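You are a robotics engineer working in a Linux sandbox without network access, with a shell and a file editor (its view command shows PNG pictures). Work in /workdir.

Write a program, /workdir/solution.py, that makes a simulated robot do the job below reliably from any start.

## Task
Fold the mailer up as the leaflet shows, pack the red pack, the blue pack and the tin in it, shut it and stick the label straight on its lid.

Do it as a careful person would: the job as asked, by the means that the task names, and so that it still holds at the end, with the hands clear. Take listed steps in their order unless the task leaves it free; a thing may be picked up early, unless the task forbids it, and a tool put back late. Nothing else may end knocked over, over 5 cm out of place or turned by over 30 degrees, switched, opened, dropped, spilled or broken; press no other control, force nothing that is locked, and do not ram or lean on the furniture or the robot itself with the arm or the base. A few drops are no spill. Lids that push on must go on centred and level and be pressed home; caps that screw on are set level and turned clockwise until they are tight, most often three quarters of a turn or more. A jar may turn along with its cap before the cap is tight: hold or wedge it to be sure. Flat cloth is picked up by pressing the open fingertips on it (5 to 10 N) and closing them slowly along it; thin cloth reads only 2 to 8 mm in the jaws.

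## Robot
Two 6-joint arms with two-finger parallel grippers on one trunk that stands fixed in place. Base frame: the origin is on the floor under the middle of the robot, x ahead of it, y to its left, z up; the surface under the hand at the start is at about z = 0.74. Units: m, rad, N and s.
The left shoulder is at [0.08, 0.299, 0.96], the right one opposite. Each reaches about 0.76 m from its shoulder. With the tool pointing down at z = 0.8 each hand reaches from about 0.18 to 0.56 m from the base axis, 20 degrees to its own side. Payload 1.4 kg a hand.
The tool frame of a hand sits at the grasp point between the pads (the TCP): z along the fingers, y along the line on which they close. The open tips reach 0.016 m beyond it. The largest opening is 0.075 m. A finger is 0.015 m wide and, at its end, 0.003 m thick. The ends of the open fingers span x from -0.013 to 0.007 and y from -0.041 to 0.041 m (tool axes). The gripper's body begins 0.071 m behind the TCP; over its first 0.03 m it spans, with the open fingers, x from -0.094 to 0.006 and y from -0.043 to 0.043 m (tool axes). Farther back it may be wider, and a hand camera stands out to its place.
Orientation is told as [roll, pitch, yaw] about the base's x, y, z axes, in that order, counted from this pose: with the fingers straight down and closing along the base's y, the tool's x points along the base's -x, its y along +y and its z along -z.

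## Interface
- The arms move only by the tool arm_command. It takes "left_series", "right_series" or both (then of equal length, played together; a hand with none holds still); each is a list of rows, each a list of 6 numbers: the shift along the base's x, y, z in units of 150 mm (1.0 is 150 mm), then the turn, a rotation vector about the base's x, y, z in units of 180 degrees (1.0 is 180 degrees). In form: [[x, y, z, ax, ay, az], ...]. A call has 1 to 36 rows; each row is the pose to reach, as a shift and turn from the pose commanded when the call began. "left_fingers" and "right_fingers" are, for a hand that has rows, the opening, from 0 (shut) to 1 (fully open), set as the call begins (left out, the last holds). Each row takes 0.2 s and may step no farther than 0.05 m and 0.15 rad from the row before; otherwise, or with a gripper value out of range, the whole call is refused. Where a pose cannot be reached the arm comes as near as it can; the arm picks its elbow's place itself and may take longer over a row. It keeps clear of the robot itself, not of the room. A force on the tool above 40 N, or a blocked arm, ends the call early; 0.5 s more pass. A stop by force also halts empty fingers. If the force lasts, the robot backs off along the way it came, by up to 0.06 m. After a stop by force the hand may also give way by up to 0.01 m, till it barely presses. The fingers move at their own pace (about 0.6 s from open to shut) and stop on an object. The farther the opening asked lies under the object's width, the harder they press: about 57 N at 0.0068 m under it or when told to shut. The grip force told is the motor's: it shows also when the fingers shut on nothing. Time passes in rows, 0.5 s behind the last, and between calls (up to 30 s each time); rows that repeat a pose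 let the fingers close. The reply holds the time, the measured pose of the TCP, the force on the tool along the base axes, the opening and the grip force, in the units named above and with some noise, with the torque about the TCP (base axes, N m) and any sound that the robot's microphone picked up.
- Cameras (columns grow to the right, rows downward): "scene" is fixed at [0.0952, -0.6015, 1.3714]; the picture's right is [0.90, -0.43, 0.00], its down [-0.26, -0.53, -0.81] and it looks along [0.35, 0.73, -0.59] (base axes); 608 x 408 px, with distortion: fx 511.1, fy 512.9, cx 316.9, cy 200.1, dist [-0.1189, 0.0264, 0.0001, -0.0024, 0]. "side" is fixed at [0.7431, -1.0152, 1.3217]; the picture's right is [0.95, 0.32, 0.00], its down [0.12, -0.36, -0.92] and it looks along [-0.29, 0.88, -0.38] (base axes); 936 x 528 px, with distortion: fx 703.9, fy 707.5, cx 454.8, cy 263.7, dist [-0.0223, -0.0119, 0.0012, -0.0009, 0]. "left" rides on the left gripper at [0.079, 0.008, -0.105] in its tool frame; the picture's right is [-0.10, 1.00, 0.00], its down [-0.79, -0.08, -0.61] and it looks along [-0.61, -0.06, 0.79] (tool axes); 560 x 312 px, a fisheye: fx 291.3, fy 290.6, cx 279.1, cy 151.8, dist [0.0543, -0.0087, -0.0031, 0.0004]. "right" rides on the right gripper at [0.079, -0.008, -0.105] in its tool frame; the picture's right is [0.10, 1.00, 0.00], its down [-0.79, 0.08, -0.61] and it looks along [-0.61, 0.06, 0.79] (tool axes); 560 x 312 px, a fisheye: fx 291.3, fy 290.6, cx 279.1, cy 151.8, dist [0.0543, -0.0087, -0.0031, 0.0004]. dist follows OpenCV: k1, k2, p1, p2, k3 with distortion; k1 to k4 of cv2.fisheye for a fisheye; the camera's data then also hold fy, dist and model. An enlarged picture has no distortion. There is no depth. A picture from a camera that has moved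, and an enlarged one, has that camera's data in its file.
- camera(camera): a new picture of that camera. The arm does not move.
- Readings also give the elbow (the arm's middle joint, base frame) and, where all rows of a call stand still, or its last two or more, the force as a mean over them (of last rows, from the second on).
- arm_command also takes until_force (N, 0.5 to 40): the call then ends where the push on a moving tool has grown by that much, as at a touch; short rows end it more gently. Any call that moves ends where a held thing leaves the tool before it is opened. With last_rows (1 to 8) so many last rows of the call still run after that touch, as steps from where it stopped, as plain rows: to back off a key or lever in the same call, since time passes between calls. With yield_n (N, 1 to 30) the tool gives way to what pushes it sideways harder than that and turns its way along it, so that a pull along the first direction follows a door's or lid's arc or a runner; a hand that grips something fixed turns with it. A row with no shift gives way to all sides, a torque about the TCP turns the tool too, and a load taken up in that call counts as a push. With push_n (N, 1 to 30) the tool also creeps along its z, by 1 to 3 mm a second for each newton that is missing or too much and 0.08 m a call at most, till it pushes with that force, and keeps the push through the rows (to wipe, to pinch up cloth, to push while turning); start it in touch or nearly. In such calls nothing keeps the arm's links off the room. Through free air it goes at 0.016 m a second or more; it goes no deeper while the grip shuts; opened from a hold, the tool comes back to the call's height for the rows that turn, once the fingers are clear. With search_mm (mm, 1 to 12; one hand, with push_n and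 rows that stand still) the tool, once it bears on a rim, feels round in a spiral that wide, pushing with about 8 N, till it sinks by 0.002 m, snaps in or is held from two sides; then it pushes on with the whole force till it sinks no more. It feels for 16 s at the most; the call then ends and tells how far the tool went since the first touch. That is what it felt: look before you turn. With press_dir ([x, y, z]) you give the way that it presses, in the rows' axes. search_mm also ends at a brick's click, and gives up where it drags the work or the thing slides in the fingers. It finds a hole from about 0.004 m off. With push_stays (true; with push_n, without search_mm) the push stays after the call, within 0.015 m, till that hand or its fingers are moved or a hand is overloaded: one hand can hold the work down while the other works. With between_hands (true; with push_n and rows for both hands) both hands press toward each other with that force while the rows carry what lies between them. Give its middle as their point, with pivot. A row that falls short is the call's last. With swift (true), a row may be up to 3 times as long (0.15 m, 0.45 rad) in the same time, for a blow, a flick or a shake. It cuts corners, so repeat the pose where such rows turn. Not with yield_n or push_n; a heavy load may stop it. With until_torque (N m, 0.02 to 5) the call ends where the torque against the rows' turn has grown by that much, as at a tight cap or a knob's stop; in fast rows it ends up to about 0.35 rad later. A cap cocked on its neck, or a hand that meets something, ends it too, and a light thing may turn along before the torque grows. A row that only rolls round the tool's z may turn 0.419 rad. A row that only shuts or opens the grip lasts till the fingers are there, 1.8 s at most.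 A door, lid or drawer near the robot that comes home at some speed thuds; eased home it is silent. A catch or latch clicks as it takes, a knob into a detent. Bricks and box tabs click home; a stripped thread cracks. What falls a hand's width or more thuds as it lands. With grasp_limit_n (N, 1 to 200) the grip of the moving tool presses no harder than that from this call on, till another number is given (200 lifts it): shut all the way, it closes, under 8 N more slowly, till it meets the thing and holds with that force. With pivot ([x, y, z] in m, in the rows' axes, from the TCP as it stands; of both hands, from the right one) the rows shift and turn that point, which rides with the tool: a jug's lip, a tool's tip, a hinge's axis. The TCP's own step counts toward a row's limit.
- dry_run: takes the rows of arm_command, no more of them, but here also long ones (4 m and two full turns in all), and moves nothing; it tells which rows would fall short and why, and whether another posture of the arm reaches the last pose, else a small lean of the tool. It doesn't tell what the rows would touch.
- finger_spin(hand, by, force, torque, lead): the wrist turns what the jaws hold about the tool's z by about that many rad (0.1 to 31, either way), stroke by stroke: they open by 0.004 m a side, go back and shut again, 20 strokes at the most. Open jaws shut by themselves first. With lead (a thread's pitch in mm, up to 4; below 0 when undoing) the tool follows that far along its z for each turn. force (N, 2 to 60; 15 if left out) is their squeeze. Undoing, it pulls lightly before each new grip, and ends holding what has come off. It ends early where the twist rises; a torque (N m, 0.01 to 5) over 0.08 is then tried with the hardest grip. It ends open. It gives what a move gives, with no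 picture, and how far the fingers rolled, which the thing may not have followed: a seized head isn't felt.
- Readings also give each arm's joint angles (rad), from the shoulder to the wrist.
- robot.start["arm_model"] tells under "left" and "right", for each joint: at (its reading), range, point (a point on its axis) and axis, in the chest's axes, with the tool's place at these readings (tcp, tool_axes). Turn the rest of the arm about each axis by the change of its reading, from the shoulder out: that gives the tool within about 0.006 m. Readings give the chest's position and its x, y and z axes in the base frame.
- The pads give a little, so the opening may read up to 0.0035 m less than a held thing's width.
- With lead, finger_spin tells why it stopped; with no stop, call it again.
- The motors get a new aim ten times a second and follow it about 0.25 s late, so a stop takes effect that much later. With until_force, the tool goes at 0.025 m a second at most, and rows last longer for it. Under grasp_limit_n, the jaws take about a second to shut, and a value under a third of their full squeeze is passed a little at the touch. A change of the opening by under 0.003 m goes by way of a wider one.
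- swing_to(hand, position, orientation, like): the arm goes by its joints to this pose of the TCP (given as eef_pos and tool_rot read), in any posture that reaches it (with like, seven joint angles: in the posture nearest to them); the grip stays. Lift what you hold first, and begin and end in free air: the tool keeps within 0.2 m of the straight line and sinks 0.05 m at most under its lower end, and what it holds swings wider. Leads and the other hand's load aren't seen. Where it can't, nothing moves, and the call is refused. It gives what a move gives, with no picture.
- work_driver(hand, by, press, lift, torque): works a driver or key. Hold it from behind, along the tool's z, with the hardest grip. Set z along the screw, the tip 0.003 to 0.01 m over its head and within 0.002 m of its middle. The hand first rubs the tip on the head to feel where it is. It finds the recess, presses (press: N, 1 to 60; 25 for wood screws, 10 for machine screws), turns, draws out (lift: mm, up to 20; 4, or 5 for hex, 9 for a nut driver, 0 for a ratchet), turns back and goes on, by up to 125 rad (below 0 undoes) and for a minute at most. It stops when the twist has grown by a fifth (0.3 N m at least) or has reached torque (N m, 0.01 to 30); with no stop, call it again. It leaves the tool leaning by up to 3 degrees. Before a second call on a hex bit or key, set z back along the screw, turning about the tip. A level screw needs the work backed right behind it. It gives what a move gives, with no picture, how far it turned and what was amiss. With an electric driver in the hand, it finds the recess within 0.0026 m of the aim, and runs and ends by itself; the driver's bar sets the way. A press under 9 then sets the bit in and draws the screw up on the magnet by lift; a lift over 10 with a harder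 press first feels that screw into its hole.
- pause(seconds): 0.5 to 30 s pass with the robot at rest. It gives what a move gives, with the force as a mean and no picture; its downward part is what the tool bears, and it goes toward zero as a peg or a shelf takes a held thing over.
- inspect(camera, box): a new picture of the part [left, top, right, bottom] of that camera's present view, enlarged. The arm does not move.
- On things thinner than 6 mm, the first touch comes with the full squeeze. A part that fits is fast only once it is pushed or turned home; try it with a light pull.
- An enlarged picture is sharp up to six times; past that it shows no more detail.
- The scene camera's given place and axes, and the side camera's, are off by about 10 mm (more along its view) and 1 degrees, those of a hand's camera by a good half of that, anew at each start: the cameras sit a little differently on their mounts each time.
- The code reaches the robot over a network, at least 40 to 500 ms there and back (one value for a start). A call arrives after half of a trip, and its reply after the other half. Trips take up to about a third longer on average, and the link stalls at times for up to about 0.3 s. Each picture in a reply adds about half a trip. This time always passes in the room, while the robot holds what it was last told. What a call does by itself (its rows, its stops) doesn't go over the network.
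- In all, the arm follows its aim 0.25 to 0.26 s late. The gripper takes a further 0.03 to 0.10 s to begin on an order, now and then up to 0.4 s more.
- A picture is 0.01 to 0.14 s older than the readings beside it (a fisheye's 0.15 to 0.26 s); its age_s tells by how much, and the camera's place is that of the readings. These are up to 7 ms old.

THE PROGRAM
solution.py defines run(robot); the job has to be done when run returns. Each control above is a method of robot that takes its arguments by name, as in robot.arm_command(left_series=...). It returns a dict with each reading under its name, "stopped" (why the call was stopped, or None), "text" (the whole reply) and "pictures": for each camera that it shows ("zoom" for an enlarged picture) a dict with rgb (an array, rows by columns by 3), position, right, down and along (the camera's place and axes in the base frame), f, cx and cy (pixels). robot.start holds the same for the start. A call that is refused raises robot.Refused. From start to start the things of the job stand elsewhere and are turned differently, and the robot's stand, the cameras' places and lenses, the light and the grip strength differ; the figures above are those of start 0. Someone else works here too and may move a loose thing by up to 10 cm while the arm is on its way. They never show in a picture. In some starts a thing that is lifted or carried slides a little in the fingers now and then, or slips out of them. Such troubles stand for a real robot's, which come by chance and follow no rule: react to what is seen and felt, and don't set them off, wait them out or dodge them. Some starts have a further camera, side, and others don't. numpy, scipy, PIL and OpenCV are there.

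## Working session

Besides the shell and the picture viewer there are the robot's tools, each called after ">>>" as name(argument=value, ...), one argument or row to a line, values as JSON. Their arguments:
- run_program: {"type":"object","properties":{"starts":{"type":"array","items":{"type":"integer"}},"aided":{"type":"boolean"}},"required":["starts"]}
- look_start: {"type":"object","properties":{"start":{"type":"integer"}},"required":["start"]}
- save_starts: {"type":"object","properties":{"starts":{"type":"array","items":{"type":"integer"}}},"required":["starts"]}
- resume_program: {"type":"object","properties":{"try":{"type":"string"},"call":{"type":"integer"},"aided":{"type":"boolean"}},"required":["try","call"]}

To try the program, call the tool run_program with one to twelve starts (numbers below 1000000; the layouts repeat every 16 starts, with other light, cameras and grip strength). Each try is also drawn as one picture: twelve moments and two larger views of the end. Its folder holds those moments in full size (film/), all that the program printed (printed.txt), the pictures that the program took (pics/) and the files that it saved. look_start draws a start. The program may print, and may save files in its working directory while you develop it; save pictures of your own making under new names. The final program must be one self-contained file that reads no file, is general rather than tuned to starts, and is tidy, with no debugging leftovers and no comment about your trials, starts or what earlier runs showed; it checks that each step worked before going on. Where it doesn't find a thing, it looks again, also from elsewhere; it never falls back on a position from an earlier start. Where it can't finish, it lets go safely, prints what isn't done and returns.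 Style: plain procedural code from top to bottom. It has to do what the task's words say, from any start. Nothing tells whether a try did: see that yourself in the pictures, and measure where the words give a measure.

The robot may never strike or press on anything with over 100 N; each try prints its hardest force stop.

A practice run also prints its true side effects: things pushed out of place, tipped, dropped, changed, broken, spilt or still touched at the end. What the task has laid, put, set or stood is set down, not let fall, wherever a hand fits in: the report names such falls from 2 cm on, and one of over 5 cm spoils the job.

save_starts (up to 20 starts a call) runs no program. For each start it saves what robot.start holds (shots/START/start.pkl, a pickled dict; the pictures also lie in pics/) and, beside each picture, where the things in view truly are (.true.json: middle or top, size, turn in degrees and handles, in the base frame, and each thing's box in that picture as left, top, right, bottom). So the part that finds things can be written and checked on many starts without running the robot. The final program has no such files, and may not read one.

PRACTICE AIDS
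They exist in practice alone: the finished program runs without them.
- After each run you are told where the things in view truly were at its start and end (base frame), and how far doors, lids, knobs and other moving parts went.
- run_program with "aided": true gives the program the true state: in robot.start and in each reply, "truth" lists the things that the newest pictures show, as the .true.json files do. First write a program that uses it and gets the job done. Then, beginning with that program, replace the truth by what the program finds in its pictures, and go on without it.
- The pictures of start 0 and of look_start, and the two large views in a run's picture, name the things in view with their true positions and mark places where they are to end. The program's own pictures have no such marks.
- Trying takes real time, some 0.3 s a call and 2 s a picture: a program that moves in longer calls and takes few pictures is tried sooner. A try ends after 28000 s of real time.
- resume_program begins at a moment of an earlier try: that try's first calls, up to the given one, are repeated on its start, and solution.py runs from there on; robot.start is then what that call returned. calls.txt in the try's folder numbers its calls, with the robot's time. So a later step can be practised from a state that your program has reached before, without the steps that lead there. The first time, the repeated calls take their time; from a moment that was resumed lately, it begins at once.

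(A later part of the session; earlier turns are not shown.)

```bash
cd /workdir; cat src/b_card.py src/e_tools.py
```

```text
# ---------------------------------------------------------------- the mailer's shape
# Its frame: origin in the middle of the floor, u toward the lid, v to the left, w up.

def make_panels():
    """name: (parent, point on the crease, the crease's axis, outline), in mm on the flat blank."""
    def mirrored(half):
        return half + [(u, -v) for u, v in half[::-1]]
    ear = [(59.5, 92.5), (111.5, 92.5), (110, 119), (96.3, 143.8), (63.5, 143.8), (59.5, 139.8)]
    inner = [(53.3, 160.5), (50.7, 215.2), (40, 215.2), (37.5, 218), (21.5, 218), (19, 215.2)]
    panels = {
        'floor': (None, (0, 0), (1, 0), mirrored([(56.5, 95.8), (-56.5, 95.8)])),
        'front': ('floor', (-56.5, 0), (0, 1),
                  mirrored([(-56.5, 92.5), (-113.8, 92.5), (-113.8, 10.3), (-106.5, 7.3), (-103.7, 2)])),
        'back': ('floor', (56.5, 0), (0, -1), mirrored([(114.3, 92.5), (56.5, 92.5)])),
        'lid': ('back', (114.3, 0), (0, -1), mirrored([(223.8, 84.3), (114.3, 84.3)])),
        'tuck': ('lid', (223.8, 0), (0, -1), mirrored([(275, 58), (272, 69), (264, 77), (253, 79.5), (223.8, 79.5)]))}
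    for side, s in (('L', 1), ('R', -1)):
        for name, parent, v, shape in (
                ('front ear', 'front', 92.5, [(-u, v) for u, v in ear[::-1]]),
                ('back ear', 'back', 92.5, ear),
                ('outer', 'floor', 95.8, [(56, 95.8), (57.8, 99), (57.8, 153.8), (-57.8, 153.8), (-57.8, 99), (-56, 95.8)]),
                ('top', 'outer ' + side, 153.8, [(53.4, 153.8), (53.4, 160.5), (-53.4, 160.5), (-53.4, 153.8)]),
                ('inner', 'top ' + side, 160.5, inner + [(-u, v) for u, v in inner[::-1]]),
                ('wing', 'lid', 84.3, [(216.5, 84.3), (199, 132.5), (162.5, 132.5), (143, 120), (131, 110.5),
                                       (123, 101.5), (119, 93), (117, 84.3)])):
            panels[name + ' ' + side] = (parent, (0, s * v), (s, 0), [(a, s * b) for a, b in shape][::s])
    return panels


PANELS = make_panels()


def make_rim(step=4):
    """Points along all panels' outlines: place, outward normal, panel, and whether it is the blank's outer edge."""
    shapes = [np.float32(panel[3]) for panel in PANELS.values()]
    rim = []
    for index, shape in enumerate(shapes):
        for a, b in zip(shape, np.roll(shape, -1, 0)):
            count, normal = int(np.linalg.norm(b - a) / step), unit([b[1] - a[1], a[0] - b[0]])
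            for k in range(count):
                p = a + (k + 0.5) / count * (b - a)
                free = all(cv2.pointPolygonTest(other, (p + 3.5 * normal).tolist(), False) < 0 for other in shapes)
                rim.append((np.append(p, 0) / 1000, np.append(normal, 0), index, free))
    return [np.array(column) for column in zip(*rim)]


RIM, RIM_NORMAL, RIM_PANEL, RIM_FREE = make_rim()


def lying(x, y, degrees):
    """The pose(s) of the mailer on the table."""
    T, cos, sin = np.tile(shift([0, 0, TABLE + HALF]), np.shape(x) + (1, 1)), np.cos(np.radians(degrees)), np.sin(np.radians(degrees))
    T[..., 0, 0], T[..., 0, 1], T[..., 0, 3], T[..., 1, 0], T[..., 1, 1], T[..., 1, 3] = cos, -sin, x, sin, cos, y
    return T


def spot_of(T):
    return np.array([T[0, 3], T[1, 3], heading(T)])


def panel_frames(box, angles):
    """For each panel, the motion that takes it from the flat blank to its place."""
    frames = {'floor': box}
    for name, (parent, point, axis, _) in list(PANELS.items())[1:]:
        fold = np.radians(angles.get(name, 0)) * np.array([0, 0, 0, *axis, 0])
        frames[name] = frames[parent] @ nudge(fold, np.array([*point, 0]) / 1000)
    return frames


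# ---------------------------------------------------------------- finding the blank

def brownness(rgb):
    return np.log((rgb[..., 0] + 8) / (rgb[..., 2] + 8))


def best_match(image, grid, angles, reach, weights_of):
    """The pose at which a pattern fits a plan view best, and its score.

    The pattern's weights are made with a function that paints outlines (in mm)."""
    cell, best = grid[1, 0, 0] - grid[0, 0, 0], (np.eye(4), -np.inf)
    half = int(reach / cell)
    for angle in angles:
        def paint(*outlines):
            stencil = np.zeros((2 * half + 1, 2 * half + 1), np.float32)
            for outline in outlines:
                corners = np.array(outline) @ rz(angle)[:2, :2].T / 1000 / cell + half
                cv2.fillPoly(stencil, [np.int32(corners[:, ::-1] * 16)], 1.0, shift=4)
            return stencil
        score = cv2.filter2D(np.float32(image), -1, weights_of(paint), borderType=cv2.BORDER_CONSTANT)
        if score.max() > best[1]:
            best = pose(rz(angle), grid[np.unravel_index(score.argmax(), score.shape)]), score.max()
    return best


def match_blank(picture):
    """The blank's rough pose, from the brown patch that it makes on the table, and the share of it that is seen."""
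    grid = level_grid((0.0, -0.6), (1.0, 0.6), 0.005, TABLE + HALF)
    rgb, seen = plan_view(picture, grid)
    hue = (rgb[..., 1] - rgb[..., 2]) / np.maximum(rgb[..., 0] - rgb[..., 2], 1)
    brown = brownness(rgb)
    plain = np.percentile(brown[seen & (rgb[..., 1] > 90)], 40)
    card = np.clip((brown - plain - 0.15) / 0.15, 0, 1) * (hue > 0.25) * (hue < 0.85)

    def weights(paint):
        stencil = paint(*(panel[3] for panel in PANELS.values()))
        return (2 * stencil - cv2.dilate(stencil, np.ones((9, 9)))) / stencil.sum()
    return best_match(np.where(seen, card, 0.4), grid, range(0, 360, 3), 0.3, weights)


def blank_edges(picture, C, box, reach):
    """Points of the flat blank's outline, the pixels where the picture shows them, and the edge's normals there."""
    points, outward = app(box, RIM[RIM_FREE]), RIM_NORMAL[RIM_FREE] @ box[:3, :3].T
    points[:, 2] -= HALF * np.sign(((C[:3, 3] - points) * outward).sum(1))
    pixels = project(picture, points, C)
    along = project(picture, points + 1e-3 * np.cross([0, 0, 1], outward), C) - pixels
    normals = unit(along[:, ::-1] * [-1, 1])
    steps = np.arange(-reach - 6, reach + 6.1, 0.5)
    profile = sample(smooth(picture), pixels[:, None] + steps[:, None] * normals[:, None])
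    brown, rise = brownness(profile), np.gradient(profile[..., 2], axis=1)[:, 12:-12]
    score = rise * np.clip((brown[:, :-24] - brown[:, 20:-4] - 0.08) / 0.1, 0, 1)
    i, k = np.arange(len(score)), np.clip(score.argmax(1), 1, score.shape[1] - 2)
    before, peak, after = rise[i, k - 1], rise[i, k], rise[i, k + 1]
    found = steps[12 + k] + np.clip(0.25 * (before - after) / (before - 2 * peak + after - 1e-6), -0.5, 0.5)
    hits = pixels + found[:, None] * normals
    good = (score[i, k] > 2.0) & in_view(picture, hits)
    return points[good], hits[good], normals[good]


def sight_blank(picture, box, reaches):
    """The camera pose from which a blank at 'box' looks as in this picture, the fit's weights, and its support."""
    start, x = picture['pose'], np.zeros(6)
    for reach in reaches:
        points, hits, normals = blank_edges(picture, nudge(x, start[:3, 3]) @ start, box, reach)

        def misses(x):
            off = project(picture, points, nudge(x, start[:3, 3]) @ start) - hits
            return np.r_[(off * normals).sum(1), x * reach / ([0.1] * 3 + [0.4] * 3)]
        fit = least_squares(misses, x, loss='cauchy', f_scale=reach / 5, x_scale=[0.001] * 3 + [0.005] * 3, max_nfev=12)
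        x = fit.x
    weights = np.linalg.cholesky(np.linalg.inv(np.linalg.inv(fit.jac.T @ fit.jac + np.eye(6))
                                               + np.diag([0.0005] * 3 + [0.0015] * 3) ** 2)).T
    return nudge(x, start[:3, 3]) @ start, weights, int((np.abs(fit.fun[:-6]) < 0.6).sum())
# ---------------------------------------------------------------- getting about

def at(hand, u, v, w, yaw=0, back=0, out=0):
    """A fingertip pose in the mailer's frame (mm, degrees), mirrored for the right hand.

    With all angles zero the fingers point down and close along v, with the camera toward -u.
    After the yaw the wrist leans toward the lid by 'back' and to the hand's own side by 'out'."""
    s = side_of(hand)
    return S['box'] @ pose(rx(-s * out) @ ry(back) @ rz(s * yaw) @ DOWN, np.array([u, s * v, w]) / 1000)


def way(hand, u, v, w):
    """A vector of the mailer's frame, mirrored for the right hand, in base axes."""
    return S['box'][:3, :3] @ [u, side_of(hand) * v, w]


def raised(T, height):
    return shift([0, 0, height]) @ T


def tipped(T, degrees):
    """The pose with the wrist leaning toward the camera's side."""
    return T @ pose(ry(-degrees), [0, 0, 0])


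def touching(T, *directions):
    """Draw the pose back until the shut fingers' corners, not their middle, reach its place."""
    for d in directions:
        T = shift(-np.abs(d @ T[:3, :2]) @ [0.0055, 0.0025] * np.asarray(d)) @ T
    return T


def carried(panel, angles, pinned):
    """The motion of whatever clings to a panel, from the flat blank to these angles, while another is pinned."""
    frames = panel_frames(S['box'], angles)
    return S['box'] @ inv(frames[pinned]) @ frames[panel] @ inv(S['box'])


def least_clearance(hand, q):
    return np.min(list(clearances(hand, q, S[hand]['opening'], S['angles']).values()), 0)


def joint_track(postures, step):
    lengths = np.r_[0, np.cumsum(np.abs(np.diff(postures, axis=0) * [1.5, 1.5, 1.2, 1, 1, 0.7]).max(1) + 1e-9)]
    marks = lengths[-1] * (1 - np.cos(np.linspace(0.6, np.pi - 0.3, 3 + int(lengths[-1] / step)))) / 2
    marks = (marks - marks[0]) / (marks[-1] - marks[0]) * lengths[-1]
    return np.array([np.interp(marks, lengths, column) for column in np.transpose(postures)]).T


def routes(hand, ends):
    """Ways between two postures: the direct one, and then ever wider ones by way of one or two others."""
    yield ends
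    rng, poses = np.random.default_rng(0), tip_pose(S[hand], ends)
    for spread in (0.04, 0.08, 0.12, 0.17):
        offsets = spread * np.r_[[[0, 0, 1]], rng.uniform([-1, -0.3, 0.2], [0.4, 1, 1.2], (5, 3))] * [1, side_of(hand), 1]
        stops, room = solve(hand, [shift(offset) @ poses for offset in offsets], ends)
        for pair, fine in zip(stops, room > 0):
            yield from ([ends[0], *pair[use], ends[1]] for use in ([0], [1], [0, 1]) if fine[use].all())


def go(hand, T, opening=None):
    """Take a hand through free air to a pose."""
    arm = S[hand]
    if arm['adrift']:
        anchor(hand, arm['sent'])
    arm['opening'] = arm['opening'] if opening is None else opening
    goal, room = solve(hand, T)
    if room < -0.08:
        raise Trouble(f'the {hand} hand cannot reach {T[:3, 3].round(3)}')
    ends = np.array([arm['aim'], goal])
    end_gaps, end_places = least_clearance(hand, ends) - 0.002, tip_pose(arm, ends)[:, :3, 3]

    def spare(postures):
        track = joint_track(postures, 0.07)
        away = np.linalg.norm(tip_pose(arm, track)[:, None, :3, 3] - end_places, axis=2)
        return (least_clearance(hand, track) - np.minimum(0.02, (end_gaps + 0.12 * away).min(1))).min()
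    best = (-np.inf, ends)
    for route in routes(hand, ends):
        best = max(best, (spare(route), route), key=lambda entry: entry[0])
        if best[0] > 0:
            break
    print('   go', hand, len(best[1]), round(best[0] * 1000)) if best[0] < 0 else None  #DEV
    if best[0] < -0.018:
        raise Trouble(f'the {hand} hand has no free way to {T[:3, 3].round(3)}')
    track = joint_track(best[1], 0.16)[1:]
    if pedestal_gap(hand, track, S['reply'][hand + '_width']).min() < 0:
        fingers({hand: arm['opening']})
    follow({hand: track})


def postures_on(hand, path):
    """The joint readings on a path, those that are commanded to give its forces, and the room to the joints' ends."""
    poses, forces = zip(*map(with_force, path))
    q, room = solve(hand, poses)
    return q, q + np.array([joint_load(S[hand], *pair) for pair in zip(q, forces)]) / STIFFNESS, room


def spare_room(hand, path, opening=0):
    """The least room that an arm has on a path; from the mailer it has to be clear only in the first pose."""
    q, told, room = postures_on(hand, path)
    gaps = clearances(hand, np.array([q, told]), opening, S['angles'])
    return min(0.1 * room.min(), gaps['things'][0].min() - 0.003, gaps['body'][0, 0] + 0.002,
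               gaps['pedestal'].min(), gaps['partner'].min())


def roomiest(hand, options, path_of=list, opening=0):
    """The first option whose path has room to spare, or else the one with most."""
    best = (-np.inf, None)
    for option in options:
        best = max(best, (round(spare_room(hand, path_of(option), opening), 3), option), key=lambda entry: entry[0])
        if best[0] >= 0.008:
            break
    print('   roomiest', STEP[0], hand, round(best[0] * 1000)) if best[0] < 0.002 else None  #DEV
    return best[1]


def stances(hand):
    s = side_of(hand)
    return [rx(-s * out) @ ry(back) @ rz(s * yaw) @ DOWN for out in (25, 34, 10) for back in (-12, -22, 3) for yaw in (-45, 0, 22, -90)]


def hold(hand, spots, work, brace=0, force=18):
    """Pin the mailer to the table at one of the spots, in a stance that leaves the other hand room for its work."""
    S[other(hand)]['plan'] = np.concatenate(postures_on(other(hand), work)[:2])
    T = roomiest(hand, ([(touching(pose(R, spot), -UP), -force * UP)] for spot in spots for R in stances(hand)))[0][0]
    S[other(hand)]['plan'] = []
    go(hand, raised(T, 0.008), 0)
    move({hand: [raised(T, -0.001), (T, brace - 0.75 * force * UP)]}, speed=0.03)
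    missing = np.clip(force - S['reply'][hand + '_ft_force'][2], -0.3 * force, 0.5 * force)
    move({hand: [(T, S[hand]['push'] - 0.8 * missing * UP)]})
    tell('  hold ' + tip(hand), [])  #DEV


def let_go(hand, height=0.012):
    T = aimed(hand)
    move({hand: [T, raised(T, height)]})


def against(hand, panel, angles, spot, lean, force=0, depth=0, face=-1):
    """Fingers on a panel's outer face (or its inner one) at a spot of the flat blank, and their force on it.

    The spot touches them 'depth' mm behind their ends."""
    frame, T = panel_frames(S['box'], {**S['angles'], **angles})[panel], at(hand, 0, 0, 0, *lean)
    T[:3, 3] = app(frame, [spot[0] / 1000, side_of(hand) * spot[1] / 1000, face * HALF])
    T = touching(T, -face * frame[:3, 2]) @ shift([0, 0, depth / 1000])
    lowest = 2 * T[2, 3] - touching(T, -UP)[2, 3]
    return raised(T, max(0, TABLE - lowest)), -face * force * frame[:3, 2]


def lag(hand):
    """How far the fingertips are from where they are aimed."""
    return where(hand)[:3, 3] - aimed(hand)[:3, 3]


def steer(paths, tries=1):
    """Go through paths step by step, adding whatever force it takes to keep the fingertips on them."""
    extra = {h: np.zeros(3) for h in paths}
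    for steps in zip(*paths.values()):
        for _ in range(tries):
            move({h: [(T, force + extra[h])] for h, (T, force) in zip(paths, steps)}, speed=0.06)
            extra = {h: np.clip(extra[h] - lag(h) * [120, 120, 240], -3, 3) for h in paths}
            tell('  steer ' + ''.join(map(tip, paths)), ['back', 'lid', 'tuck'])  #DEV
            if all(np.linalg.norm(lag(h)) < 0.006 for h in paths):
                break


def pry_path(T, panel, inward, push, bends):
    """A finger's way from a stance at a flat panel's edge, as it lifts the panel through a list of bends."""
    T = touching(T, inward, -UP)
    motions = [carried(panel, bend, 'floor') for bend in bends]
    return [(T, push * inward - UP)] + [(M @ T, M[:3, :3] @ (push * inward + 0.5 * UP)) for M in motions]


def pry(hand, path):
    """Lift a panel that lies flat by the friction of a finger's side on its edge."""
    push = path[0][1] + UP
    inward = unit(push)
    on_top = shift(0.012 * inward + 2 * HALF * UP) @ path[0][0]
    go(hand, raised(on_top, 0.007), 0)
    move({hand: [raised(on_top, -0.002)]}, speed=0.02)
    error = np.clip(where(hand)[2, 3] - on_top[2, 3], -0.002, 0.003)
    path = [(raised(T, error), force) for T, force in path]
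    T = path[0][0]
    outside = shift(-0.007 * inward + 0.0005 * UP) @ T
    move({hand: [raised(on_top, 0.006), raised(outside, 0.008), outside]}, speed=0.04)
    move({hand: [(T, 2.5 * inward), (T, 3 * inward - 5 * UP), (T, push - 5 * UP), path[0]]}, speed=0.02)
    tell('  engaged %.1f ' % (error * 1000) + tip(hand), [])  #DEV
    for i, step in enumerate(path[1:]):
        if lag(hand) @ unit(S[hand]['push']) > 0.018:
            break
        move({hand: [step]}, speed=0.07 if i else 0.02, spin=0.35)
    move({hand: [shift(-0.016 * unit(S[hand]['push'])) @ aimed(hand)]})


def gripping(hand, panel, angles, spot, direction, camera=1):
    """Jaws astride a panel with their ends at a spot of the flat blank and the wrist in a direction from there."""
    wrist = way(hand, *rz(direction)[:, 0])
    beside = camera * way(hand, *rz(direction)[:, 1])
    flat = pose(np.c_[beside, np.cross(beside, wrist), -wrist], at(hand, *spot, 0)[:3, 3])
    return carried(panel, {**S['angles'], **angles}, 'floor') @ flat


def pinch(hand):
    """Shut the jaws on card."""
    fingers({hand: 0})
    print('   pinch', STEP[0], S['reply'][hand + '_width'] * 1000)  #DEV
    if S['reply'][hand + '_width'] < 0.001:
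        raise Trouble(f'the {hand} hand missed the card')


def drawn_back(T, distance):
    return T @ shift([0, 0, -distance])


def brace(hand, u, v):
    """Change the sideways force of a hand that pins the mailer."""
    move({hand: [(aimed(hand), way(hand, u, v, S[hand]['push'][2]))]})
```

```bash
cd /workdir; cat off; cat dev/load.py; ls tmp/*.py | head -80; cat tmp/pr.py
```

```text
#!/bin/bash
./all16 tmp/f2.py "$@" | grep -v "label contrast\|on lid" | tr '\n' ';' | sed 's/LAYOUT/\nL/g; s/plan //g; s/ hold//g; s/right/R/g; s/left/L/g'
import glob,pickle,time,json,os,sys
for _f in sorted(glob.glob('/workdir/src/[a-z]_*.py')): exec(compile(open(_f).read(),_f,'exec'))
np.set_printoptions(precision=2,suppress=True,linewidth=170)
def save(f,a): cv2.imwrite(f,np.ascontiguousarray(a[...,::-1]) if a.ndim==3 else a)
def tile(ims,n):
    h=max(i.shape[0] for i in ims);w=max(i.shape[1] for i in ims)
    W=np.zeros((h*((len(ims)+n-1)//n),w*n,3),np.uint8)
    for k,i in enumerate(ims): W[k//n*h:k//n*h+i.shape[0],k%n*w:k%n*w+i.shape[1]]=i if i.ndim==3 else i[...,None]
    return W
NAMES={'front':'front wall','back':'back wall','lid':'lid','tuck':'tuck flap'}
for _n,_s in(('L','left'),('R','right')):
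    for _k,_l in(('front ear','front ear'),('back ear','back ear'),('outer','outer wall'),('top','wall top'),('inner','inner wall'),('wing','lid wing')): NAMES[_k+' '+_n]=_s+' '+_l
def truth_state(tr):
    T={t['name']:t for t in tr or []}; m=T.get('mailer')
    ang={k:T['mailer '+v]['now'] for k,v in NAMES.items() if 'mailer '+v in T}
    if m is None: return None,ang
    a=m['yaw']+90;U=rz(a)[:,0]
    for w,e in(('back',1),('front',-1)):
        for n,k in(('left',1),('right',-1)):
            for p in(w+' ear',)+(('lid wing',) if e>0 else()):
                t=T.get(f'mailer {n} {p}')
                if t and w not in ang: x=np.array(t['axis'])*k*e;ang[w]=np.degrees(np.arctan2(x[2],e*x@U))-(ang.get('lid',0) if 'wing' in p else 0)
    if 'outer L' in ang and 'outer R' in ang:
        d=np.subtract(T['mailer left outer wall']['pivot'],T['mailer right outer wall']['pivot']); a+=np.clip(wrap(np.degrees(np.arctan2(-d[0],d[1]))-a),-.4,.4)
    return lying(m['centre'][0],m['centre'][1],a),ang
def shot(i):
    T={}
    for f in glob.glob(f'/workdir/shots/{i}/pics/*.true.json'): T.update({t['name']:t for t in json.load(open(f))['things']})
    return pickle.load(open(f'/workdir/shots/{i}/start.pkl','rb')),T
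def draw(p,box,ang,C=None,col=(0,255,0),img=None):
    im=p['rgb'].copy() if img is None else img; F=panel_frames(box,ang)
    for i,n in enumerate(PANELS):
        uv=project(p,app(F[n],RIM[RIM_PANEL==i]),C); uv=np.int32(uv[in_view(p,uv,0)]+.5); im[uv[:,1],uv[:,0]]=col
    return im
class Counter:
    def __init__(s,robot,n=0,start=None): s.r=robot;s.n=n;s.start=start or robot.start;s.Refused=robot.Refused;s.truth=robot.start.get('truth')
    def __getattr__(s,k):
        def f(**kw):
            s.n+=1; r=getattr(s.r,k)(**kw); s.truth=r.get('truth') or s.truth
            ex={a:b for a,b in r.items() if not a.startswith(('left_','right_','chest','left joints','right joints')) and a not in('text','time','truth','pictures','taken') and b}
            if ex and k!='inspect': print('   [call %d]'%s.n,ex)
            return r
        return f
LOG=[];T0=time.time()
def mark(name):
    d={k:v for k,v in S.items() if k!='robot'}; pickle.dump((d,S['robot'].n,S['robot'].start),open(f'state_{name}.pkl','wb'))
    print(f"MARK {name} call {S['robot'].n} t={S['reply']['time']} real={time.time()-T0:.0f}",flush=True)
class Fake:
    start={};Refused=Exception
def restore(robot,run,name):
    d,n,start=pickle.load(open(glob.glob(f'/workdir/runs/{run}*/state_{name}.pkl')[0],'rb')); S.clear();S.update(d); S['robot']=Counter(robot or Fake,n,start)
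    for h in HANDS: S[h].setdefault('push',np.zeros(3));S[h].setdefault('adrift',False);S[h].setdefault('load',np.zeros((0,4)))
    S.setdefault('things',{});S['sounds']='';S['attempt']=0
def tell(tag='',keys=None):
    M,a=truth_state(S['robot'].truth)
    m=[t for t in S['robot'].truth or [] if t['name']=='mailer']
    print(tag,'' if M is None else 'box d(%.0f %.0f %.1f) z%.0f tilt %s'%(*(app(inv(S['box']),M[:3,3])[:2]*1000),wrap(heading(M)-heading(S['box'])),m[0]['centre'][2]*1000,m[0]['tilt']),
      {k:round(v) for k,v in a.items() if (abs(v)>0.6 if keys is None else k in keys)},flush=True)
def tip(h):
    B=inv(S['box']); return '%s at %s aim %s F %s'%(h[0],(app(B,where(h)[:3,3])*1000).round(1),(app(B,aimed(h)[:3,3])*1000).round(0),(B[:3,:3]@S['reply'][h+'_ft_force']).round(0))
FILM=[]
def snap(at=(0,0,30),rad=0.13,cam='scene',tag=''):
    p=dict(S['robot'].start['pictures'][cam]);p['pose']=camera_pose(p);P=app(S['box'],np.array(at)/1000)
    c=project(p,P); s=rad*p['f']/app(inv(p['pose']),P)[2]; H,W=p['rgb'].shape[:2]
    im=S['robot'].inspect(camera=cam,box=[int(max(0,c[0]-s)),int(max(0,c[1]-s)),int(min(W,c[0]+s)),int(min(H,c[1]+s))])['pictures']['zoom']['rgb']
    film(im,tag)
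def film(im,tag=''):
    im=cv2.resize(im,(600,int(600*im.shape[0]/im.shape[1])),interpolation=cv2.INTER_AREA); cv2.putText(im,f'{len(FILM)} {tag}',(4,18),0,0.6,(255,0,0),2); FILM.append(im)
    k=(len(FILM)-1)//12; save(f'/workdir/tmp/film{k}.jpg',tile(FILM[12*k:],3));save(f'myfilm{k}.jpg',tile(FILM[12*k:],3))
def true_box():
    """dev: follow the box by truth, keeping the calibration's gauge"""
    M,a=truth_state(S['robot'].truth)
    if M is None: print('no truth');return
    if 'gauge' not in S: S['gauge']=S['box']@inv(M)
    S['box']=S['gauge']@M
import threading
def watchdog(seconds):
    def bark(): print('WATCHDOG',flush=True); os._exit(3)
    t=threading.Timer(seconds,bark); t.daemon=True; t.start()
watchdog(globals().get('LIMIT',600))
def true_things(tr):
    for t in tr or []:
        if t['name'] in('red pack','blue pack','tin'): S['things'][t['name']]=(pose(rz(t['yaw']),t['centre']),np.array(t['size'])/2)
        if t['name']=='label' and 'feeder' not in S['things']: S['things']['feeder']=(pose(rz(wrap(t['yaw']+90,180)),t['centre'])@shift([.03,0,-.0375]),np.array([.072,.06,.039]))
def true_angles():
    S['angles'].update(truth_state(S['robot'].truth)[1])

WORST={};STEP=['']
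def monitor():
    """dev: record the least clearances of all tracks"""
    plain=send
    def f(tracks,*a,**k):
        for h,t in tracks.items():
            t=np.array(t);c=clearances(h,t,S[h]['opening'],S['angles']);r=S[h]['range']
            c['room']=np.minimum(t-r[:,0],r[:,1]-t).min(1)*.0573
            bl=arm_balls(h,t,S[h]['opening']);bl=(bl[0][:,:-10],bl[1][:-10]);del c['things'],c['mailer'],c['table'],c['body']
            c.update({n:block_gap(bl,b) for n,b in dict(S['things'],mast=MAST).items() if STEP[0] not in('aside','pack')})
            for n in c:
                key=(STEP[0]+" "+h[0],n);WORST[key]=min(WORST.get(key,99),c[n].min()*1000)
        return plain(tracks,*a,**k)
    globals()['send']=f
def step(name): STEP[0]=name
def worst():
    lim=dict(things=10,pedestal=3,partner=3,room=2)
    print('  tight:',' '.join(f'{k[0]}/{k[1]}={v:.0f}' for k,v in WORST.items() if v<lim.get(k[1],8)));WORST.clear()
class Ideal:
    Refused=Exception;truth=None;n=0
    def __init__(s,start): s.start=start;s.t=0
    def arm_command(s,**k):
        s.t+=.8+.2*len(k.get('left_series',k.get('right_series')));s.n+=1
        r=dict(s.start,stopped=None,heard='click',time=round(s.t,1))
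        for h in HANDS:
            T=chain(S[h],S[h]['aim'])[0];r[h+'_eef_pos']=T[:3,3];r[h+'_tool_rot']=Rotation.from_matrix(T[:3,:3]@DOWN).as_euler('xyz')
            r[h+'_joint angles']=np.insert(S[h]['aim'],2,0);r[h+'_ft_force']=-S[h]['push'];r[h+'_width']=max(.002,S[h]['opening'])
        return r
    def pause(s,seconds): s.t+=seconds;return S['reply']
def offline(box,layout=None):
    st,T=shot(layout or 0);begin(Ideal(st));S['box']=lying(*box) if box else truth_state(T.values())[0]
    g=globals()
    for n in 'tell snap mark look locate peek troubled judge_packed spot_label keep judge_thing'.split(): g[n]=lambda *a,**k:None
    def obs(hands=HANDS):
        hands=[h for h in hands if h!=S['holder']]
        for h in hands: stand_by(h)
        fingers({h:.075 for h in hands});S['robot'].t+=2
    g.update(observe=obs,holds=lambda n:True,is_inside=lambda n,p:True,pinch=lambda h:fingers({h:0}),fit_label=lambda p,place,*a:(place,99))
    if layout is not None: true_room(layout);true_label(layout)
    park('left');stand_by('right')
BOXES=[(.35,.0,0),(.36,.12,-12),(.36,-.1,12),(.43,.1,10),(.43,-.08,-12),(.352,.043,16),(.38,0,-15)]

def dev(robot,run,name):
    restore(robot,run,name);monitor()
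def quiet(): print(' '*2500+'.',flush=True)


EDGE=[.19,.19,.19,.17,.30,.20,.17,.27,.29,.335,.22,.23,.23,.34,.23,.23]
FOOT=[.66,.62,.66,.615,.78,.68,.615,.75,.76,.81,.68,.70,.70,.82,.72,.69]
WALLY=[.49,.49,.49,.48,.52,.49,.49,.52,.50,.50,.50,.50,.495,.50,.51,.51]
def true_room(i):
    true_things(shot(i)[1].values());S['things']['tin'][0][:3,:3]=np.eye(3);S['edge']=EDGE[i]
    S['things'].update(wall=(shift([.5,WALLY[i]+.5,1]),np.array([1,.5,1])),leaflet=(shift([FOOT[i]+.2,.1,.8]),np.array([.2,.25,.15])))

def peek(tag,hand='right'):
    P=where(hand)[:3,3] if tag!='end' else app(S['box'],[0,0,.06]);film(look(hand)['rgb'],tag);l=[t for t in S['robot'].truth or [] if t['name']=='label']
    snap(app(inv(S['box']),P)*1000,.09,'side',tag);print('  ',tag,tip(hand),'w%.1f'%(S['reply'][hand+'_width']*1000),[{k:v for k,v in t.items() if k not in('name','box')} for t in l])
def true_label(i):
    l=shot(i)[1]['label'];S['label']=S.get('gauge',np.eye(4))@pose(rz(wrap(l['yaw']+90,180)),l['centre'])

def start_pictures(i):
    """dev: a start's pictures, placed on the true blank"""
    st,T=shot(i);begin(Ideal(st));S['box']=truth_state(T.values())[0];Ideal.camera=lambda s,camera:s.start
    P=[look(c) for c in('scene','left','right')]
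    for p in P:
        unhidden(p);p['pose'],_,p['support']=sight_blank(p,S['box'],(36,18,8,4,2) if p['camera']!='scene' else (18,8,4,2))
    return P,T
FITS=[]
def show_fit(views,bodies,share):
    for v in views:
        im=np.uint8(np.clip(v['rgb']*np.where(v['clear']>0,1,.5)[...,None],0,255));im[...,2]=np.where(v['shown']>127,0,im[...,2])
        im[cv2.morphologyEx(silhouette(v,bodies),cv2.MORPH_GRADIENT,np.ones((2,2)))>0]=(0,0,255)
        im=np.ascontiguousarray(im.transpose(1,0,2));cv2.putText(im,'%d %.2f'%(len(FITS),share),(4,16),0,.55,(255,0,0),2);FITS.append(im)
LEAST=-1;KEPT=[0];SHADOW=True
def keep(tag,pictures):
    KEPT[0]+=1;P=[{k:v for k,v in p.items() if k not in('smooth','unhidden')} for p in pictures]
    pickle.dump((tag,STEP[0],P,{k:v for k,v in S.items() if k!='robot'},S['robot'].truth,S['robot'].start if tag=='survey' else None),open('kept_%03d.pkl'%S['robot'].n,'wb'))
def judge():
    M,a=truth_state(S['robot'].truth);A=S['angles'];names=[n for n in A if n not in S['locked']]
    if M is None: print('OBS',STEP[0],spot_of(S['box'])*[1000,1000,1],'%.2f'%S['share'],{n:round(A[n]) for n in names});return
    d=spot_of(inv(S.get('gauge',np.eye(4))@M)@S['box'])*[1000,1000,1]
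    print('OBS',S['robot'].n,STEP[0],'err',d.round(1),'%.2f'%S['share'],' '.join(f"{n.replace(' ear ','E').replace(' ','')}={A[n]:.0f}/{a.get(n,np.nan):.0f}" for n in names),flush=True)
    if SHADOW and np.linalg.norm(d/[6,6,3])>1: print('   SUBSTITUTED');true_box()
def judge_thing(name):
    for t in S['robot'].truth or []:
        if t['name']==name: print('   seen',name,wrap(spot_of(inv(S.get('gauge',np.eye(4))@pose(rz((t['yaw']+90*(name=='label'))*(name!='tin')),t['centre']))@(S['label'] if name=='label' else S['things'][name][0]))*[1000,1000,1],180).round(1))
def judge_packed():
    print('   packed',[(t['name'],(app(inv(S['box'])@S.get('gauge',np.eye(4)),t['centre'])*1000).round(),round(wrap(t['yaw']-heading(S['box']),180)),t.get('tilt')) for t in S['robot'].truth or [] if t['name'] in WARES])
def troubled():
    print('   at',STEP[0],'call',S['robot'].n,tip('left'),tip('right'));tell('   ');snap(rad=.2,tag=STEP[0])
    TROUBLES.append(STEP[0])
    if len(TROUBLES)>globals().get('MAXT',3): worst();quiet();quiet();raise SystemExit
TROUBLES=[]
def full(robot):
    begin(Counter(robot));monitor();step('survey')
    try:
        if persist(survey,[]):
            M=truth_state(robot.start.get('truth'))[0]
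            if M is not None: S['gauge']=S['box']@inv(M);print('gauge',spot_of(inv(M)@S['box'])*[1000,1000,1]);S['robot'].truth=robot.start['truth'];[judge_thing(n) for n in(*WARES,'label')]
            print('edge',S['edge'],'foot',S['things']['leaflet'][0][0,3]-.2);mark('survey');work_through(STEPS[1:globals().get('UPTO',99)])
    except SystemExit: return
    except Exception: import traceback;print(traceback.format_exc())
    worst();quiet();quiet()

def kept(run,n):
    tag,st,P,d,tr,start=pickle.load(open(glob.glob(f'/workdir/runs/{run}*/kept_{n:03d}.pkl')[0],'rb'));S.clear();S.update(d);S['robot']=Ideal(start or {});S['robot'].truth=tr;S['robot'].n=n;step(st);return P
tmp/d2.py
tmp/dry.py
tmp/e3.py
tmp/ear.py
tmp/ear2.py
tmp/f1.py
tmp/f2.py
tmp/f3.py
tmp/geo.py
tmp/k.py
tmp/k2.py
tmp/l1.py
tmp/l2.py
tmp/l3.py
tmp/o1.py
tmp/o2.py
tmp/o3.py
tmp/o4.py
tmp/o5.py
tmp/ortho.py
tmp/p1.py
tmp/plans.py
tmp/plans2.py
tmp/pr.py
tmp/r1.py
tmp/r2.py
tmp/s.py
tmp/t.py
tmp/t1.py
tmp/v.py
tmp/v1.py
tmp/v2.py
tmp/w.py
import cProfile,pstats
sys_argv=1
exec(open('/workdir/dev/load.py').read())
offline(None,int(sys.argv[1]))
def main():
    for _,f,*a in STEPS[1:]: f(*a)
cProfile.run('main()','/tmp/prof');p=pstats.Stats('/tmp/prof');p.sort_stats('cumtime').print_stats(28);print(S['robot'].t,S['robot'].n)
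```

```bash
cd /workdir; cat src/g_sides.py src/h_pack.py src/j_label.py src/k_main.py
```

```text
# ---------------------------------------------------------------- the ears and the side walls

SIDE = ('front ear', 'back ear', 'outer', 'top', 'inner')
EAR_LEANS = {
    'front': {-22: (45, -14, 8), 30: (45, -14, 8), 60: (45, -14, 8), 90: (55, -8, 8), 120: (60, -6, 16), 140: (60, -6, 24),
              160: (60, 0, 36)},
    'back': {-22: (0, -3, 35), 30: (0, 2, 40), 60: (0, -14, 40), 90: (0, -38, 38), 120: (-30, -38, 20), 140: (-60, -38, 24),
             160: (-75, -38, 24)}}


def ear_path(hand, wall):
    ear, u = f'{wall} ear {letter(hand)}', 76 if wall == 'back' else -76
    path = [against(hand, ear, {'front': 89, 'back': 89, ear: a}, (u, 127), lean, np.interp(a, [-22, 30, 90, 160], [0, 1.6, 0.9, 1.3]))
            for a, lean in EAR_LEANS[wall].items()]
    return [shift(way(hand, 0, 0.02, 0.005)) @ path[0][0]] + path


def nudge_path(hand):
    """A finger behind a wing nudges the back wall upright, so that its ears lie low."""
    path = [against(hand, 'wing ' + letter(hand), {'back': a}, (175, 112), (-25, back, 45))[0]
            for a, back in ((min(S['angles']['back'], 84) - 12, -10), (96, 0), (78, -8))]
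    aside = shift(way(hand, 0, 0.03, 0))
    return [aside @ path[0], *path, aside @ path[2]]


def front_grip(hand, angle=90):
    """Jaws astride the front wall from above."""
    return carried('front', {'front': angle - 90}, 'floor') @ at(hand, -56.5, 44, 27, -90, 0, 35)


def wedge_path(hand):
    """The shut fingers get under the side wall and push it upright."""
    return [(at(hand, -10, v, w, 0, -22, out), way(hand, 0, *force))
            for v, w, out, force in ((232, 9, 32, (0, 0)), (200, 8, 34, (0, 0)), (192, 32, 35, (-0.5, 1.4)), (173, 60, 40, (-1, 1.2)),
                                     (148, 82, 42, (-1.3, 0.8)), (120, 93, 42, (-2, 0.5)))]


def roll_path(hand, drop=0):
    """The open hand rolls over the wall's top: the inner finger takes the inner wall down, the outer one backs it."""
    return [(at(hand, -10, v, w, 0, -22, out) @ shift([0, opening / 2 * side_of(hand), 0]), way(hand, 0, *force))
            for v, w, out, opening, force in ((92, 92 - drop, 40, 0.07, (-3, 0)), (73, 84 - drop, 35, 0.07, (-3, -2.5)),
                                              (61, 67 - drop, 24, 0.07, (-1.5, -4)), (61, 44, 10, 0.05, (0, -3)))]


def side_work(hand):
    return ear_path(hand, 'front')[::7] + ear_path(hand, 'back')[::2] + nudge_path(hand)[:1] + wedge_path(hand)[:3:2] + roll_path(hand)[::3]


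def fold_ear(hand, wall):
    step(wall + ' ear')  #DEV
    path = ear_path(hand, wall)
    go(hand, path[0], 0)
    move({hand: path[1:]}, speed=0.08, spin=0.8, wait=12)
    tell('  ear ' + tip(hand))  #DEV
    move({hand: [path[-2][0], raised(path[-3][0], 0.015), raised(path[-3][0], 0.055)]}, spin=0.9)
    S['angles'][f'{wall} ear {letter(hand)}'] = 92


def press_down(hand, force, sideways=0):
    move({hand: [(front_grip(hand), way(hand, 0, -sideways, -force))]})


def take_front(hand):
    step('take')  #DEV
    T = front_grip(hand, S['angles']['front'])
    go(hand, raised(T, 0.045), 0.04)
    move({hand: [T]}, speed=0.07)
    settle([hand], 0.002, 1)
    pinch(hand)
    S['holder'], S['angles']['front'] = hand, 90


def leave_front():
    hand, S['holder'] = S['holder'], None
    if hand:
        press_down(hand, 0)
        release(hand, 0.03, 0.05)


def bring(hand, work, helped=True):
    """Hold the mailer by its front wall, and slide it to where there is room for some work."""
    if S['holder'] == other(hand):
        leave_front()
        observe()
    if helped and not S['holder'] and not has_room({hand: [front_grip(hand)]}, -0.004):
        bring(other(hand), {hand: [front_grip(hand)]}, False)
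        leave_front()
        observe()
    grip = front_grip(hand)
    place = best_plan({hand: [(S['angles'], {}, {hand: [grip]}), (S['angles'], {hand: [grip] * 2}, work)]})[1][1]
    if side_of(hand) * (S['box'][1, 3] - place[1]) > 0.02 or aimed(other(hand))[2, 3] < TABLE + 0.15:
        stand_by(other(hand), lying(*place), 0)
    if not S['holder']:
        take_front(hand)
    carry(hand, [grip] * 4, place)


def right_back(hand):
    step('nudge')  #DEV
    path = nudge_path(hand)
    go(hand, path[0], 0)
    move({hand: path[1:3] + path[2:3] * 4 + path[3:]})
    S['angles']['back'] = 86


def roll_side(hand):
    """The holding hand tilts the mailer, so that the other gets under the side wall and can roll it over the ears."""
    step('side wedge')  #DEV
    outer, top, inner = (f'{name} {letter(hand)}' for name in ('outer', 'top', 'inner'))
    holder, path = other(hand), wedge_path(hand)
    roll = roll_path(hand, 10 * (S['angles'].get(top, 0) + S['angles'].get(inner, 0) > 45))
    go(hand, path[0][0], 0)
    S['angles'].update({outer: 50, top: 45, inner: 45})
    tilt = nudge(np.r_[0, 0, 0, S['box'][:3, 0] * side_of(hand) * 0.1], at(holder, 0, 96, 0)[:3, 3])
    move({holder: [front_grip(holder), tilt @ front_grip(holder)]})
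    move({hand: path[1:2]}, speed=0.06)
    press_down(holder, 12, 2)
    tell('  before wedge ' + tip(hand), [outer, top, inner])  #DEV
    move({hand: path[2:]})
    tell('  wedged ' + tip(hand), [outer, top, inner])  #DEV
    step('side roll')  #DEV
    down = [(at(hand, -10, 84, 22, 0, -22), -3 * UP), (at(hand, -10, 86, 19, 0, -22), 0.5 * UP)]
    for opening, path in ((0.07, roll[:3]), (0.05, roll[3:]), (0.034, down)):
        S[hand]['opening'] = opening
        move({hand: path}, speed=0.055)
        tell('  roll ' + tip(hand), ['back', outer, top, inner])  #DEV
    if lag(hand)[2] > 0.02:
        raise Trouble(f'the {hand} wall did not roll over')


def seat_tabs(hand):
    """Squeeze the side wall's layers together and stroke them down, until the tabs are heard to click."""
    for opening in (0.0088, 0.008, 0.0096, 0.007, 0.0085, 0.005, 0.009):
        S[hand]['opening'] = opening
        move({hand: [at(hand, -10, 92.3, 24, 0, -22)] * 3 + [(at(hand, -10, 92.3, 14, 0, -22), -3 * UP)]}, speed=0.03)
        tell('  pinched %.1f ' % (S['reply'][hand + '_width'] * 1000) + tip(hand), ['top ' + letter(hand), 'inner ' + letter(hand)])  #DEV
        S[hand]['opening'] = 0.014
        move({hand: [aimed(hand)] * 2 + [at(hand, -10, 91, 26, 0, -22)]}, speed=0.05)
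        if 'click' in S['sounds']:
            break
    S['angles'].update({f'{name} {letter(hand)}': 90 for name in SIDE})
    release(hand, 0.03, 0.06)


def close_side(hand):
    """Fold the ears in on one side, and roll the side wall over them until its tabs click into the floor."""
    step('side hold')  #DEV
    holder, (front_ear, back_ear, outer, top, inner) = other(hand), (f'{name} {letter(hand)}' for name in SIDE)
    bring(holder, {hand: side_work(hand) + ([front_grip(hand)] if hand == 'right' else pack_work()[hand])})
    press_down(holder, 8)
    observe()
    if S['angles'].get(outer, 0) < 25:
        for wall, ear in (('back', back_ear), ('front', front_ear)):
            if S['angles'].get(ear, 0) < 80:
                fold_ear(hand, wall)
    if S['angles'].get(outer, 0) < 78:
        S['sounds'] = ''
        right_back(hand)
        observe()
        if min(S['angles'][front_ear], S['angles'][back_ear]) < 60 and S['angles'].get(outer, 0) < 25:
            raise Trouble(f'an ear on the {hand} sprang back')
        mark('ears' + letter(hand))  #DEV
        roll_side(hand)
    else:
        go(hand, at(hand, -10, 84, 75, 0, -22), 0.044)
        move({hand: [at(hand, -10, 84, 22, 0, -22)]}, speed=0.06)
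    seat_tabs(hand)
    leave_front()
    observe()
    if S['angles'][outer] < 78 or ('click' not in S['sounds'] and S['attempt'] < 2):
        raise Trouble(f'the {hand} wall did not lock')
    for name in ('front', front_ear, back_ear, outer, top, inner):
        S['angles'][name] = 90
        S['locked'].add(name)


# ---------------------------------------------------------------- packing

BERTHS = {'red pack': (7, -53), 'blue pack': (7, 53), 'tin': (8, 0)}


def berth(name):
    """A ware's pose as it is set down; the packs tip inward, so that the outer finger clears the side wall."""
    u, v = BERTHS[name]
    return S['box'] @ pose(rx(10 * np.sign(v)), [u / 1000, v / 1000, HALF + 0.0035 * (v != 0) + SIZES[name][2] / 2])


def pack_work():
    return {'left': [berth(name) @ grasp_on(name, 42) for name in WARES] + [gather_path(s)[2] for s in (1, -1)]}


def is_inside(name, pictures):
    place = spot_ware(name, pictures, 0.15)
    return place is not None and (np.abs(app(inv(S['box']), place[:3, 3])[:2]) < [0.055, 0.087]).all()


def pack(name):
    step('pack')  #DEV
    styles = [(35, -0.006), (42, -0.004)] + [(25, -0.016)] * (name != 'tin')
    if best_grasp(name, styles)[2] < -0.003:
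        put_aside(name, [])
    T = berth(name) @ pick(name, styles)
    go('left', raised(T, 0.07))
    for aside in (0, 0.005, -0.01, 0.015, -0.02):
        T = shift(way('left', 0, aside, 0)) @ T
        move({'left': [raised(T, 0.03)]})
        settle(['left'])
        move({'left': [raised(T, 0.007)]}, speed=0.05)
        if lag('left')[2] < 0.008:
            break
    settle(['left'], 0.002, 2)
    set_down(name, T, berth(name), 0.004)
    del S['things'][name]
    S['packed'].add(name)
    move({'left': [T, shift(way('left', -0.015, -0.012 * np.sign(BERTHS[name][1]), 0.07)) @ T]})
    judge_packed()  #DEV


def gather_path(s):
    """The shut fingers reach down between a side wall and a pack, and push the pack clear of the wing's way."""
    return [(at('left', 11, s * v, w, 0, -40, -20 * s), way('left', 0, -s * force, 0))
            for v, w, force in ((70, 65, 0), (84, 32, 0), (84.5, 20, 0), (74.5, 20, 0.6), (74.5, 20, 0.6), (79, 24, 0), (70, 65, 0))]


def gather():
    step('gather')  #DEV
    for s in (1, -1):
        path = gather_path(s)
        go('left', path[0][0], 0)
        move({'left': path[1:2]})
        settle(['left'], 0.002, 1)
        move({'left': path[2:5]}, speed=0.03)
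        tell('  gathered ' + tip('left'), []);judge_packed()  #DEV
        move({'left': path[5:]})


def pack_all():
    if not has_room(pack_work()):
        bring('right', pack_work())
        leave_front()
        observe()
    for name in set(WARES) & set(S['things']):
        if (np.abs(app(inv(S['box']), S['things'][name][0][:3, 3])[:2]) < [0.055, 0.087]).all():
            del S['things'][name]
            S['packed'].add(name)
    park('right')
    for name in BERTHS:
        if name not in S['packed']:
            pack(name)
    gather()
    pictures = observe()
    judge_packed()  #DEV
    for name in WARES:
        if not is_inside(name, pictures):
            S['packed'].remove(name)
            set_ware(name, search('left', name, lambda pictures: spot_ware(name, pictures, 0.15)))
    if len(S['packed']) < len(WARES):
        raise Trouble('not all wares are seen in the mailer')
# ---------------------------------------------------------------- the label
# Its frame: origin in its middle, x from the end that overhangs the feeder toward the other.

def label_grips():
    """Jaws on the label's free end, which they bend upward, with the wrist to the right of it by a slant."""
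    for bend, slant, camera in ((45, 30, -1), (45, 15, -1), (52, 45, -1), (45, 0, -1), (60, 60, -1), (45, -15, 1), (45, -30, 1)):
        R = ry(bend) @ rz(180 + slant)
        wrist, beside = R[:, 0], camera * R[:, 1]
        yield pose(np.c_[beside, np.cross(beside, wrist), -wrist], [-0.026, -0.0002 * slant, 0.007])


def label_place():
    return S['box'] @ shift([0.002, -0.015, 0.0595])


def peel_path(grip):
    """The lower finger goes down just beyond the label's end and lifts it, before the jaws shut and peel it off."""
    steps = (0.024 * abs(grip[0, 1]) - 0.027, -0.003), (0.002, 0.001), (0.003, 0.02), (0.012, 0.045), (0.018, 0.088)
    return [S['label'] @ shift([x, 0, z]) @ grip for x, z in steps]


def laying_path(grip):
    """The label's far end touches the lid first, and the rest is swung down about it."""
    return [label_place() @ shift([0.07 - 0.074 * np.cos(a), 0, 0.074 * np.sin(a) - 0.007]) @ grip
            for a in np.radians([55, 40, 25, 12])]


def locate_label():
    """See just where the label lies on its feeder, from close above it."""
    views = [[pose(rz(yaw) @ ry(lean) @ DOWN, S['label'][:3, 3] + rz(yaw)[:, 0] * ahead + 0.075 * UP)]
             for lean, ahead in ((0, 0), (-12, -0.035), (-25, -0.09)) for yaw in (0, 45, 90)]
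    go('right', roomiest('right', views, opening=0.075)[0], 0.075)
    keep_still()
    pictures = [look('right')]
    keep('label', pictures)  #DEV
    place, contrast = fit_label(pictures, S['label'])
    print('   label contrast', contrast)  #DEV
    if contrast < 45:
        set_label(search('right', 'label', spot_label))
        raise Trouble('the label is not where it was')
    set_label(place)
    judge_thing('label')  #DEV


def take_label():
    step('label')  #DEV
    park('left')
    locate_label()
    grip = roomiest('right', label_grips(), lambda grip: peel_path(grip) + laying_path(grip))
    path = peel_path(grip)
    go('right', path[0], 0.04)
    settle(['right'])
    move({'right': path[1:2]}, speed=0.03)
    settle(['right'], rounds=1)
    fingers({'right': 0})
    move({'right': path[2:]}, speed=0.03)
    go('right', raised(laying_path(grip)[0], 0.035))
    if spot_label([look('scene')]) is not None:
        raise Trouble('the label stayed on the feeder')
    return grip


def stick_label():
    grip = take_label()
    step('stick')  #DEV
    path = laying_path(grip)
    move({'right': [raised(path[0], 0.015)]})
    settle(['right'])
    peek('over')  #DEV
    move({'right': path}, speed=0.04)
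    leans = product((-90, -60, -30, -120), (0, 12, 24), (40, 50))
    T = roomiest('left', ([touching(at('left', 30, -5, 59.5, *lean), -UP)] for lean in leans))[0]
    go('left', raised(T, 0.015), 0)
    move({'left': [(T, -4 * UP)]}, speed=0.04)
    fingers({'right': 0.012})
    move({'right': [shift(way('left', -0.035, 0, 0.01)) @ aimed('right')]}, speed=0.03)
    stand_by('right')
    let_go('left')


def press_label():
    """Press the label down along both of its long sides, and see that it lies straight."""
    step('press')  #DEV
    place, contrast = fit_label(observe(), label_place(), 0.03)
    print('   on lid', spot_of(inv(label_place()) @ place) * [1000, 1000, 1], contrast)  #DEV
    if contrast < 35:
        raise Trouble('the label is not seen on the lid')
    spots = [touching(place @ pose(ry(-12) @ DOWN, [x, 0, 0]), -UP) for x in np.linspace(0.036, -0.038, 6)]
    park('right')
    go('left', raised(spots[0], 0.01), 0.036)
    move({'left': [step for T in spots for step in (raised(T, 0.009), (T, -5 * UP), (T, -5 * UP), raised(T, 0.009))]})
    let_go('left', 0.04)
    stand_by('left')
    peek('end')  #DEV
    if abs(heading(inv(label_place()) @ place)) > 8:
        print('The label is askew.')
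# ---------------------------------------------------------------- the job

def back_off():
    """Ease off, put back or let go of what is held, and take the hands clear."""
    S['holder'] = None
    for hand in sorted(HANDS, key=lambda hand: -S[hand]['push'][2]):
        arm = S[hand]
        arm.update(aim=joints(hand), push=np.zeros(3), plan=[])
        try:
            if len(arm['load']):
                go(hand, raised(S['picked'][1], 0.035))
                set_down(*S['picked'], 0.015)
            if aimed(hand)[2, 3] < TABLE + 0.19 or arm['opening'] == 0:
                release(hand, max(arm['opening'], 0.025), 0.04)
            stand_by(hand)
        except (Trouble, S['robot'].Refused):
            clear, room = solve(hand, raised(aimed(hand), 0.05), arm['aim'])
            if room > -0.5:
                follow({hand: joint_track([arm['aim'], clear], 0.05)})


def persist(action, arguments):
    """Do a step, each of which ends with a check; where it fails, look again and go on from what is seen."""
    for attempt in range(4):
        S['attempt'] = attempt
        try:
            if attempt:
                back_off()
            if attempt and action is not survey:
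                observe()
            action(*arguments)
            mark('_'.join([action.__name__, *arguments]))  #DEV
            return True
        except (Trouble, S['robot'].Refused) as trouble:
            print('Trouble:', trouble)
            troubled()  #DEV
    return False


STEPS = [('look the table over', survey), ('raise the back wall', raise_wall, 'back'), ('raise the front wall', raise_wall, 'front'),
         ('lock the right side', close_side, 'right'), ('lock the left side', close_side, 'left'), ('pack the wares', pack_all),
         ('fold the left wing', fold_wing, 'left'), ('fold the right wing', fold_wing, 'right'), ('shut the lid', shut_lid),
         ('stick the label on', stick_label), ('press the label down', press_label)]


def work_through(steps):
    for index, (_, action, *arguments) in enumerate(steps):
        if not persist(action, arguments):
            persist(back_off, [])
            print('Not done:', ', '.join(entry[0] for entry in steps[index:]))
            return
    print('The mailer is folded, packed, shut and labelled.')


def run(robot):
    begin(robot)
    work_through(STEPS)
```

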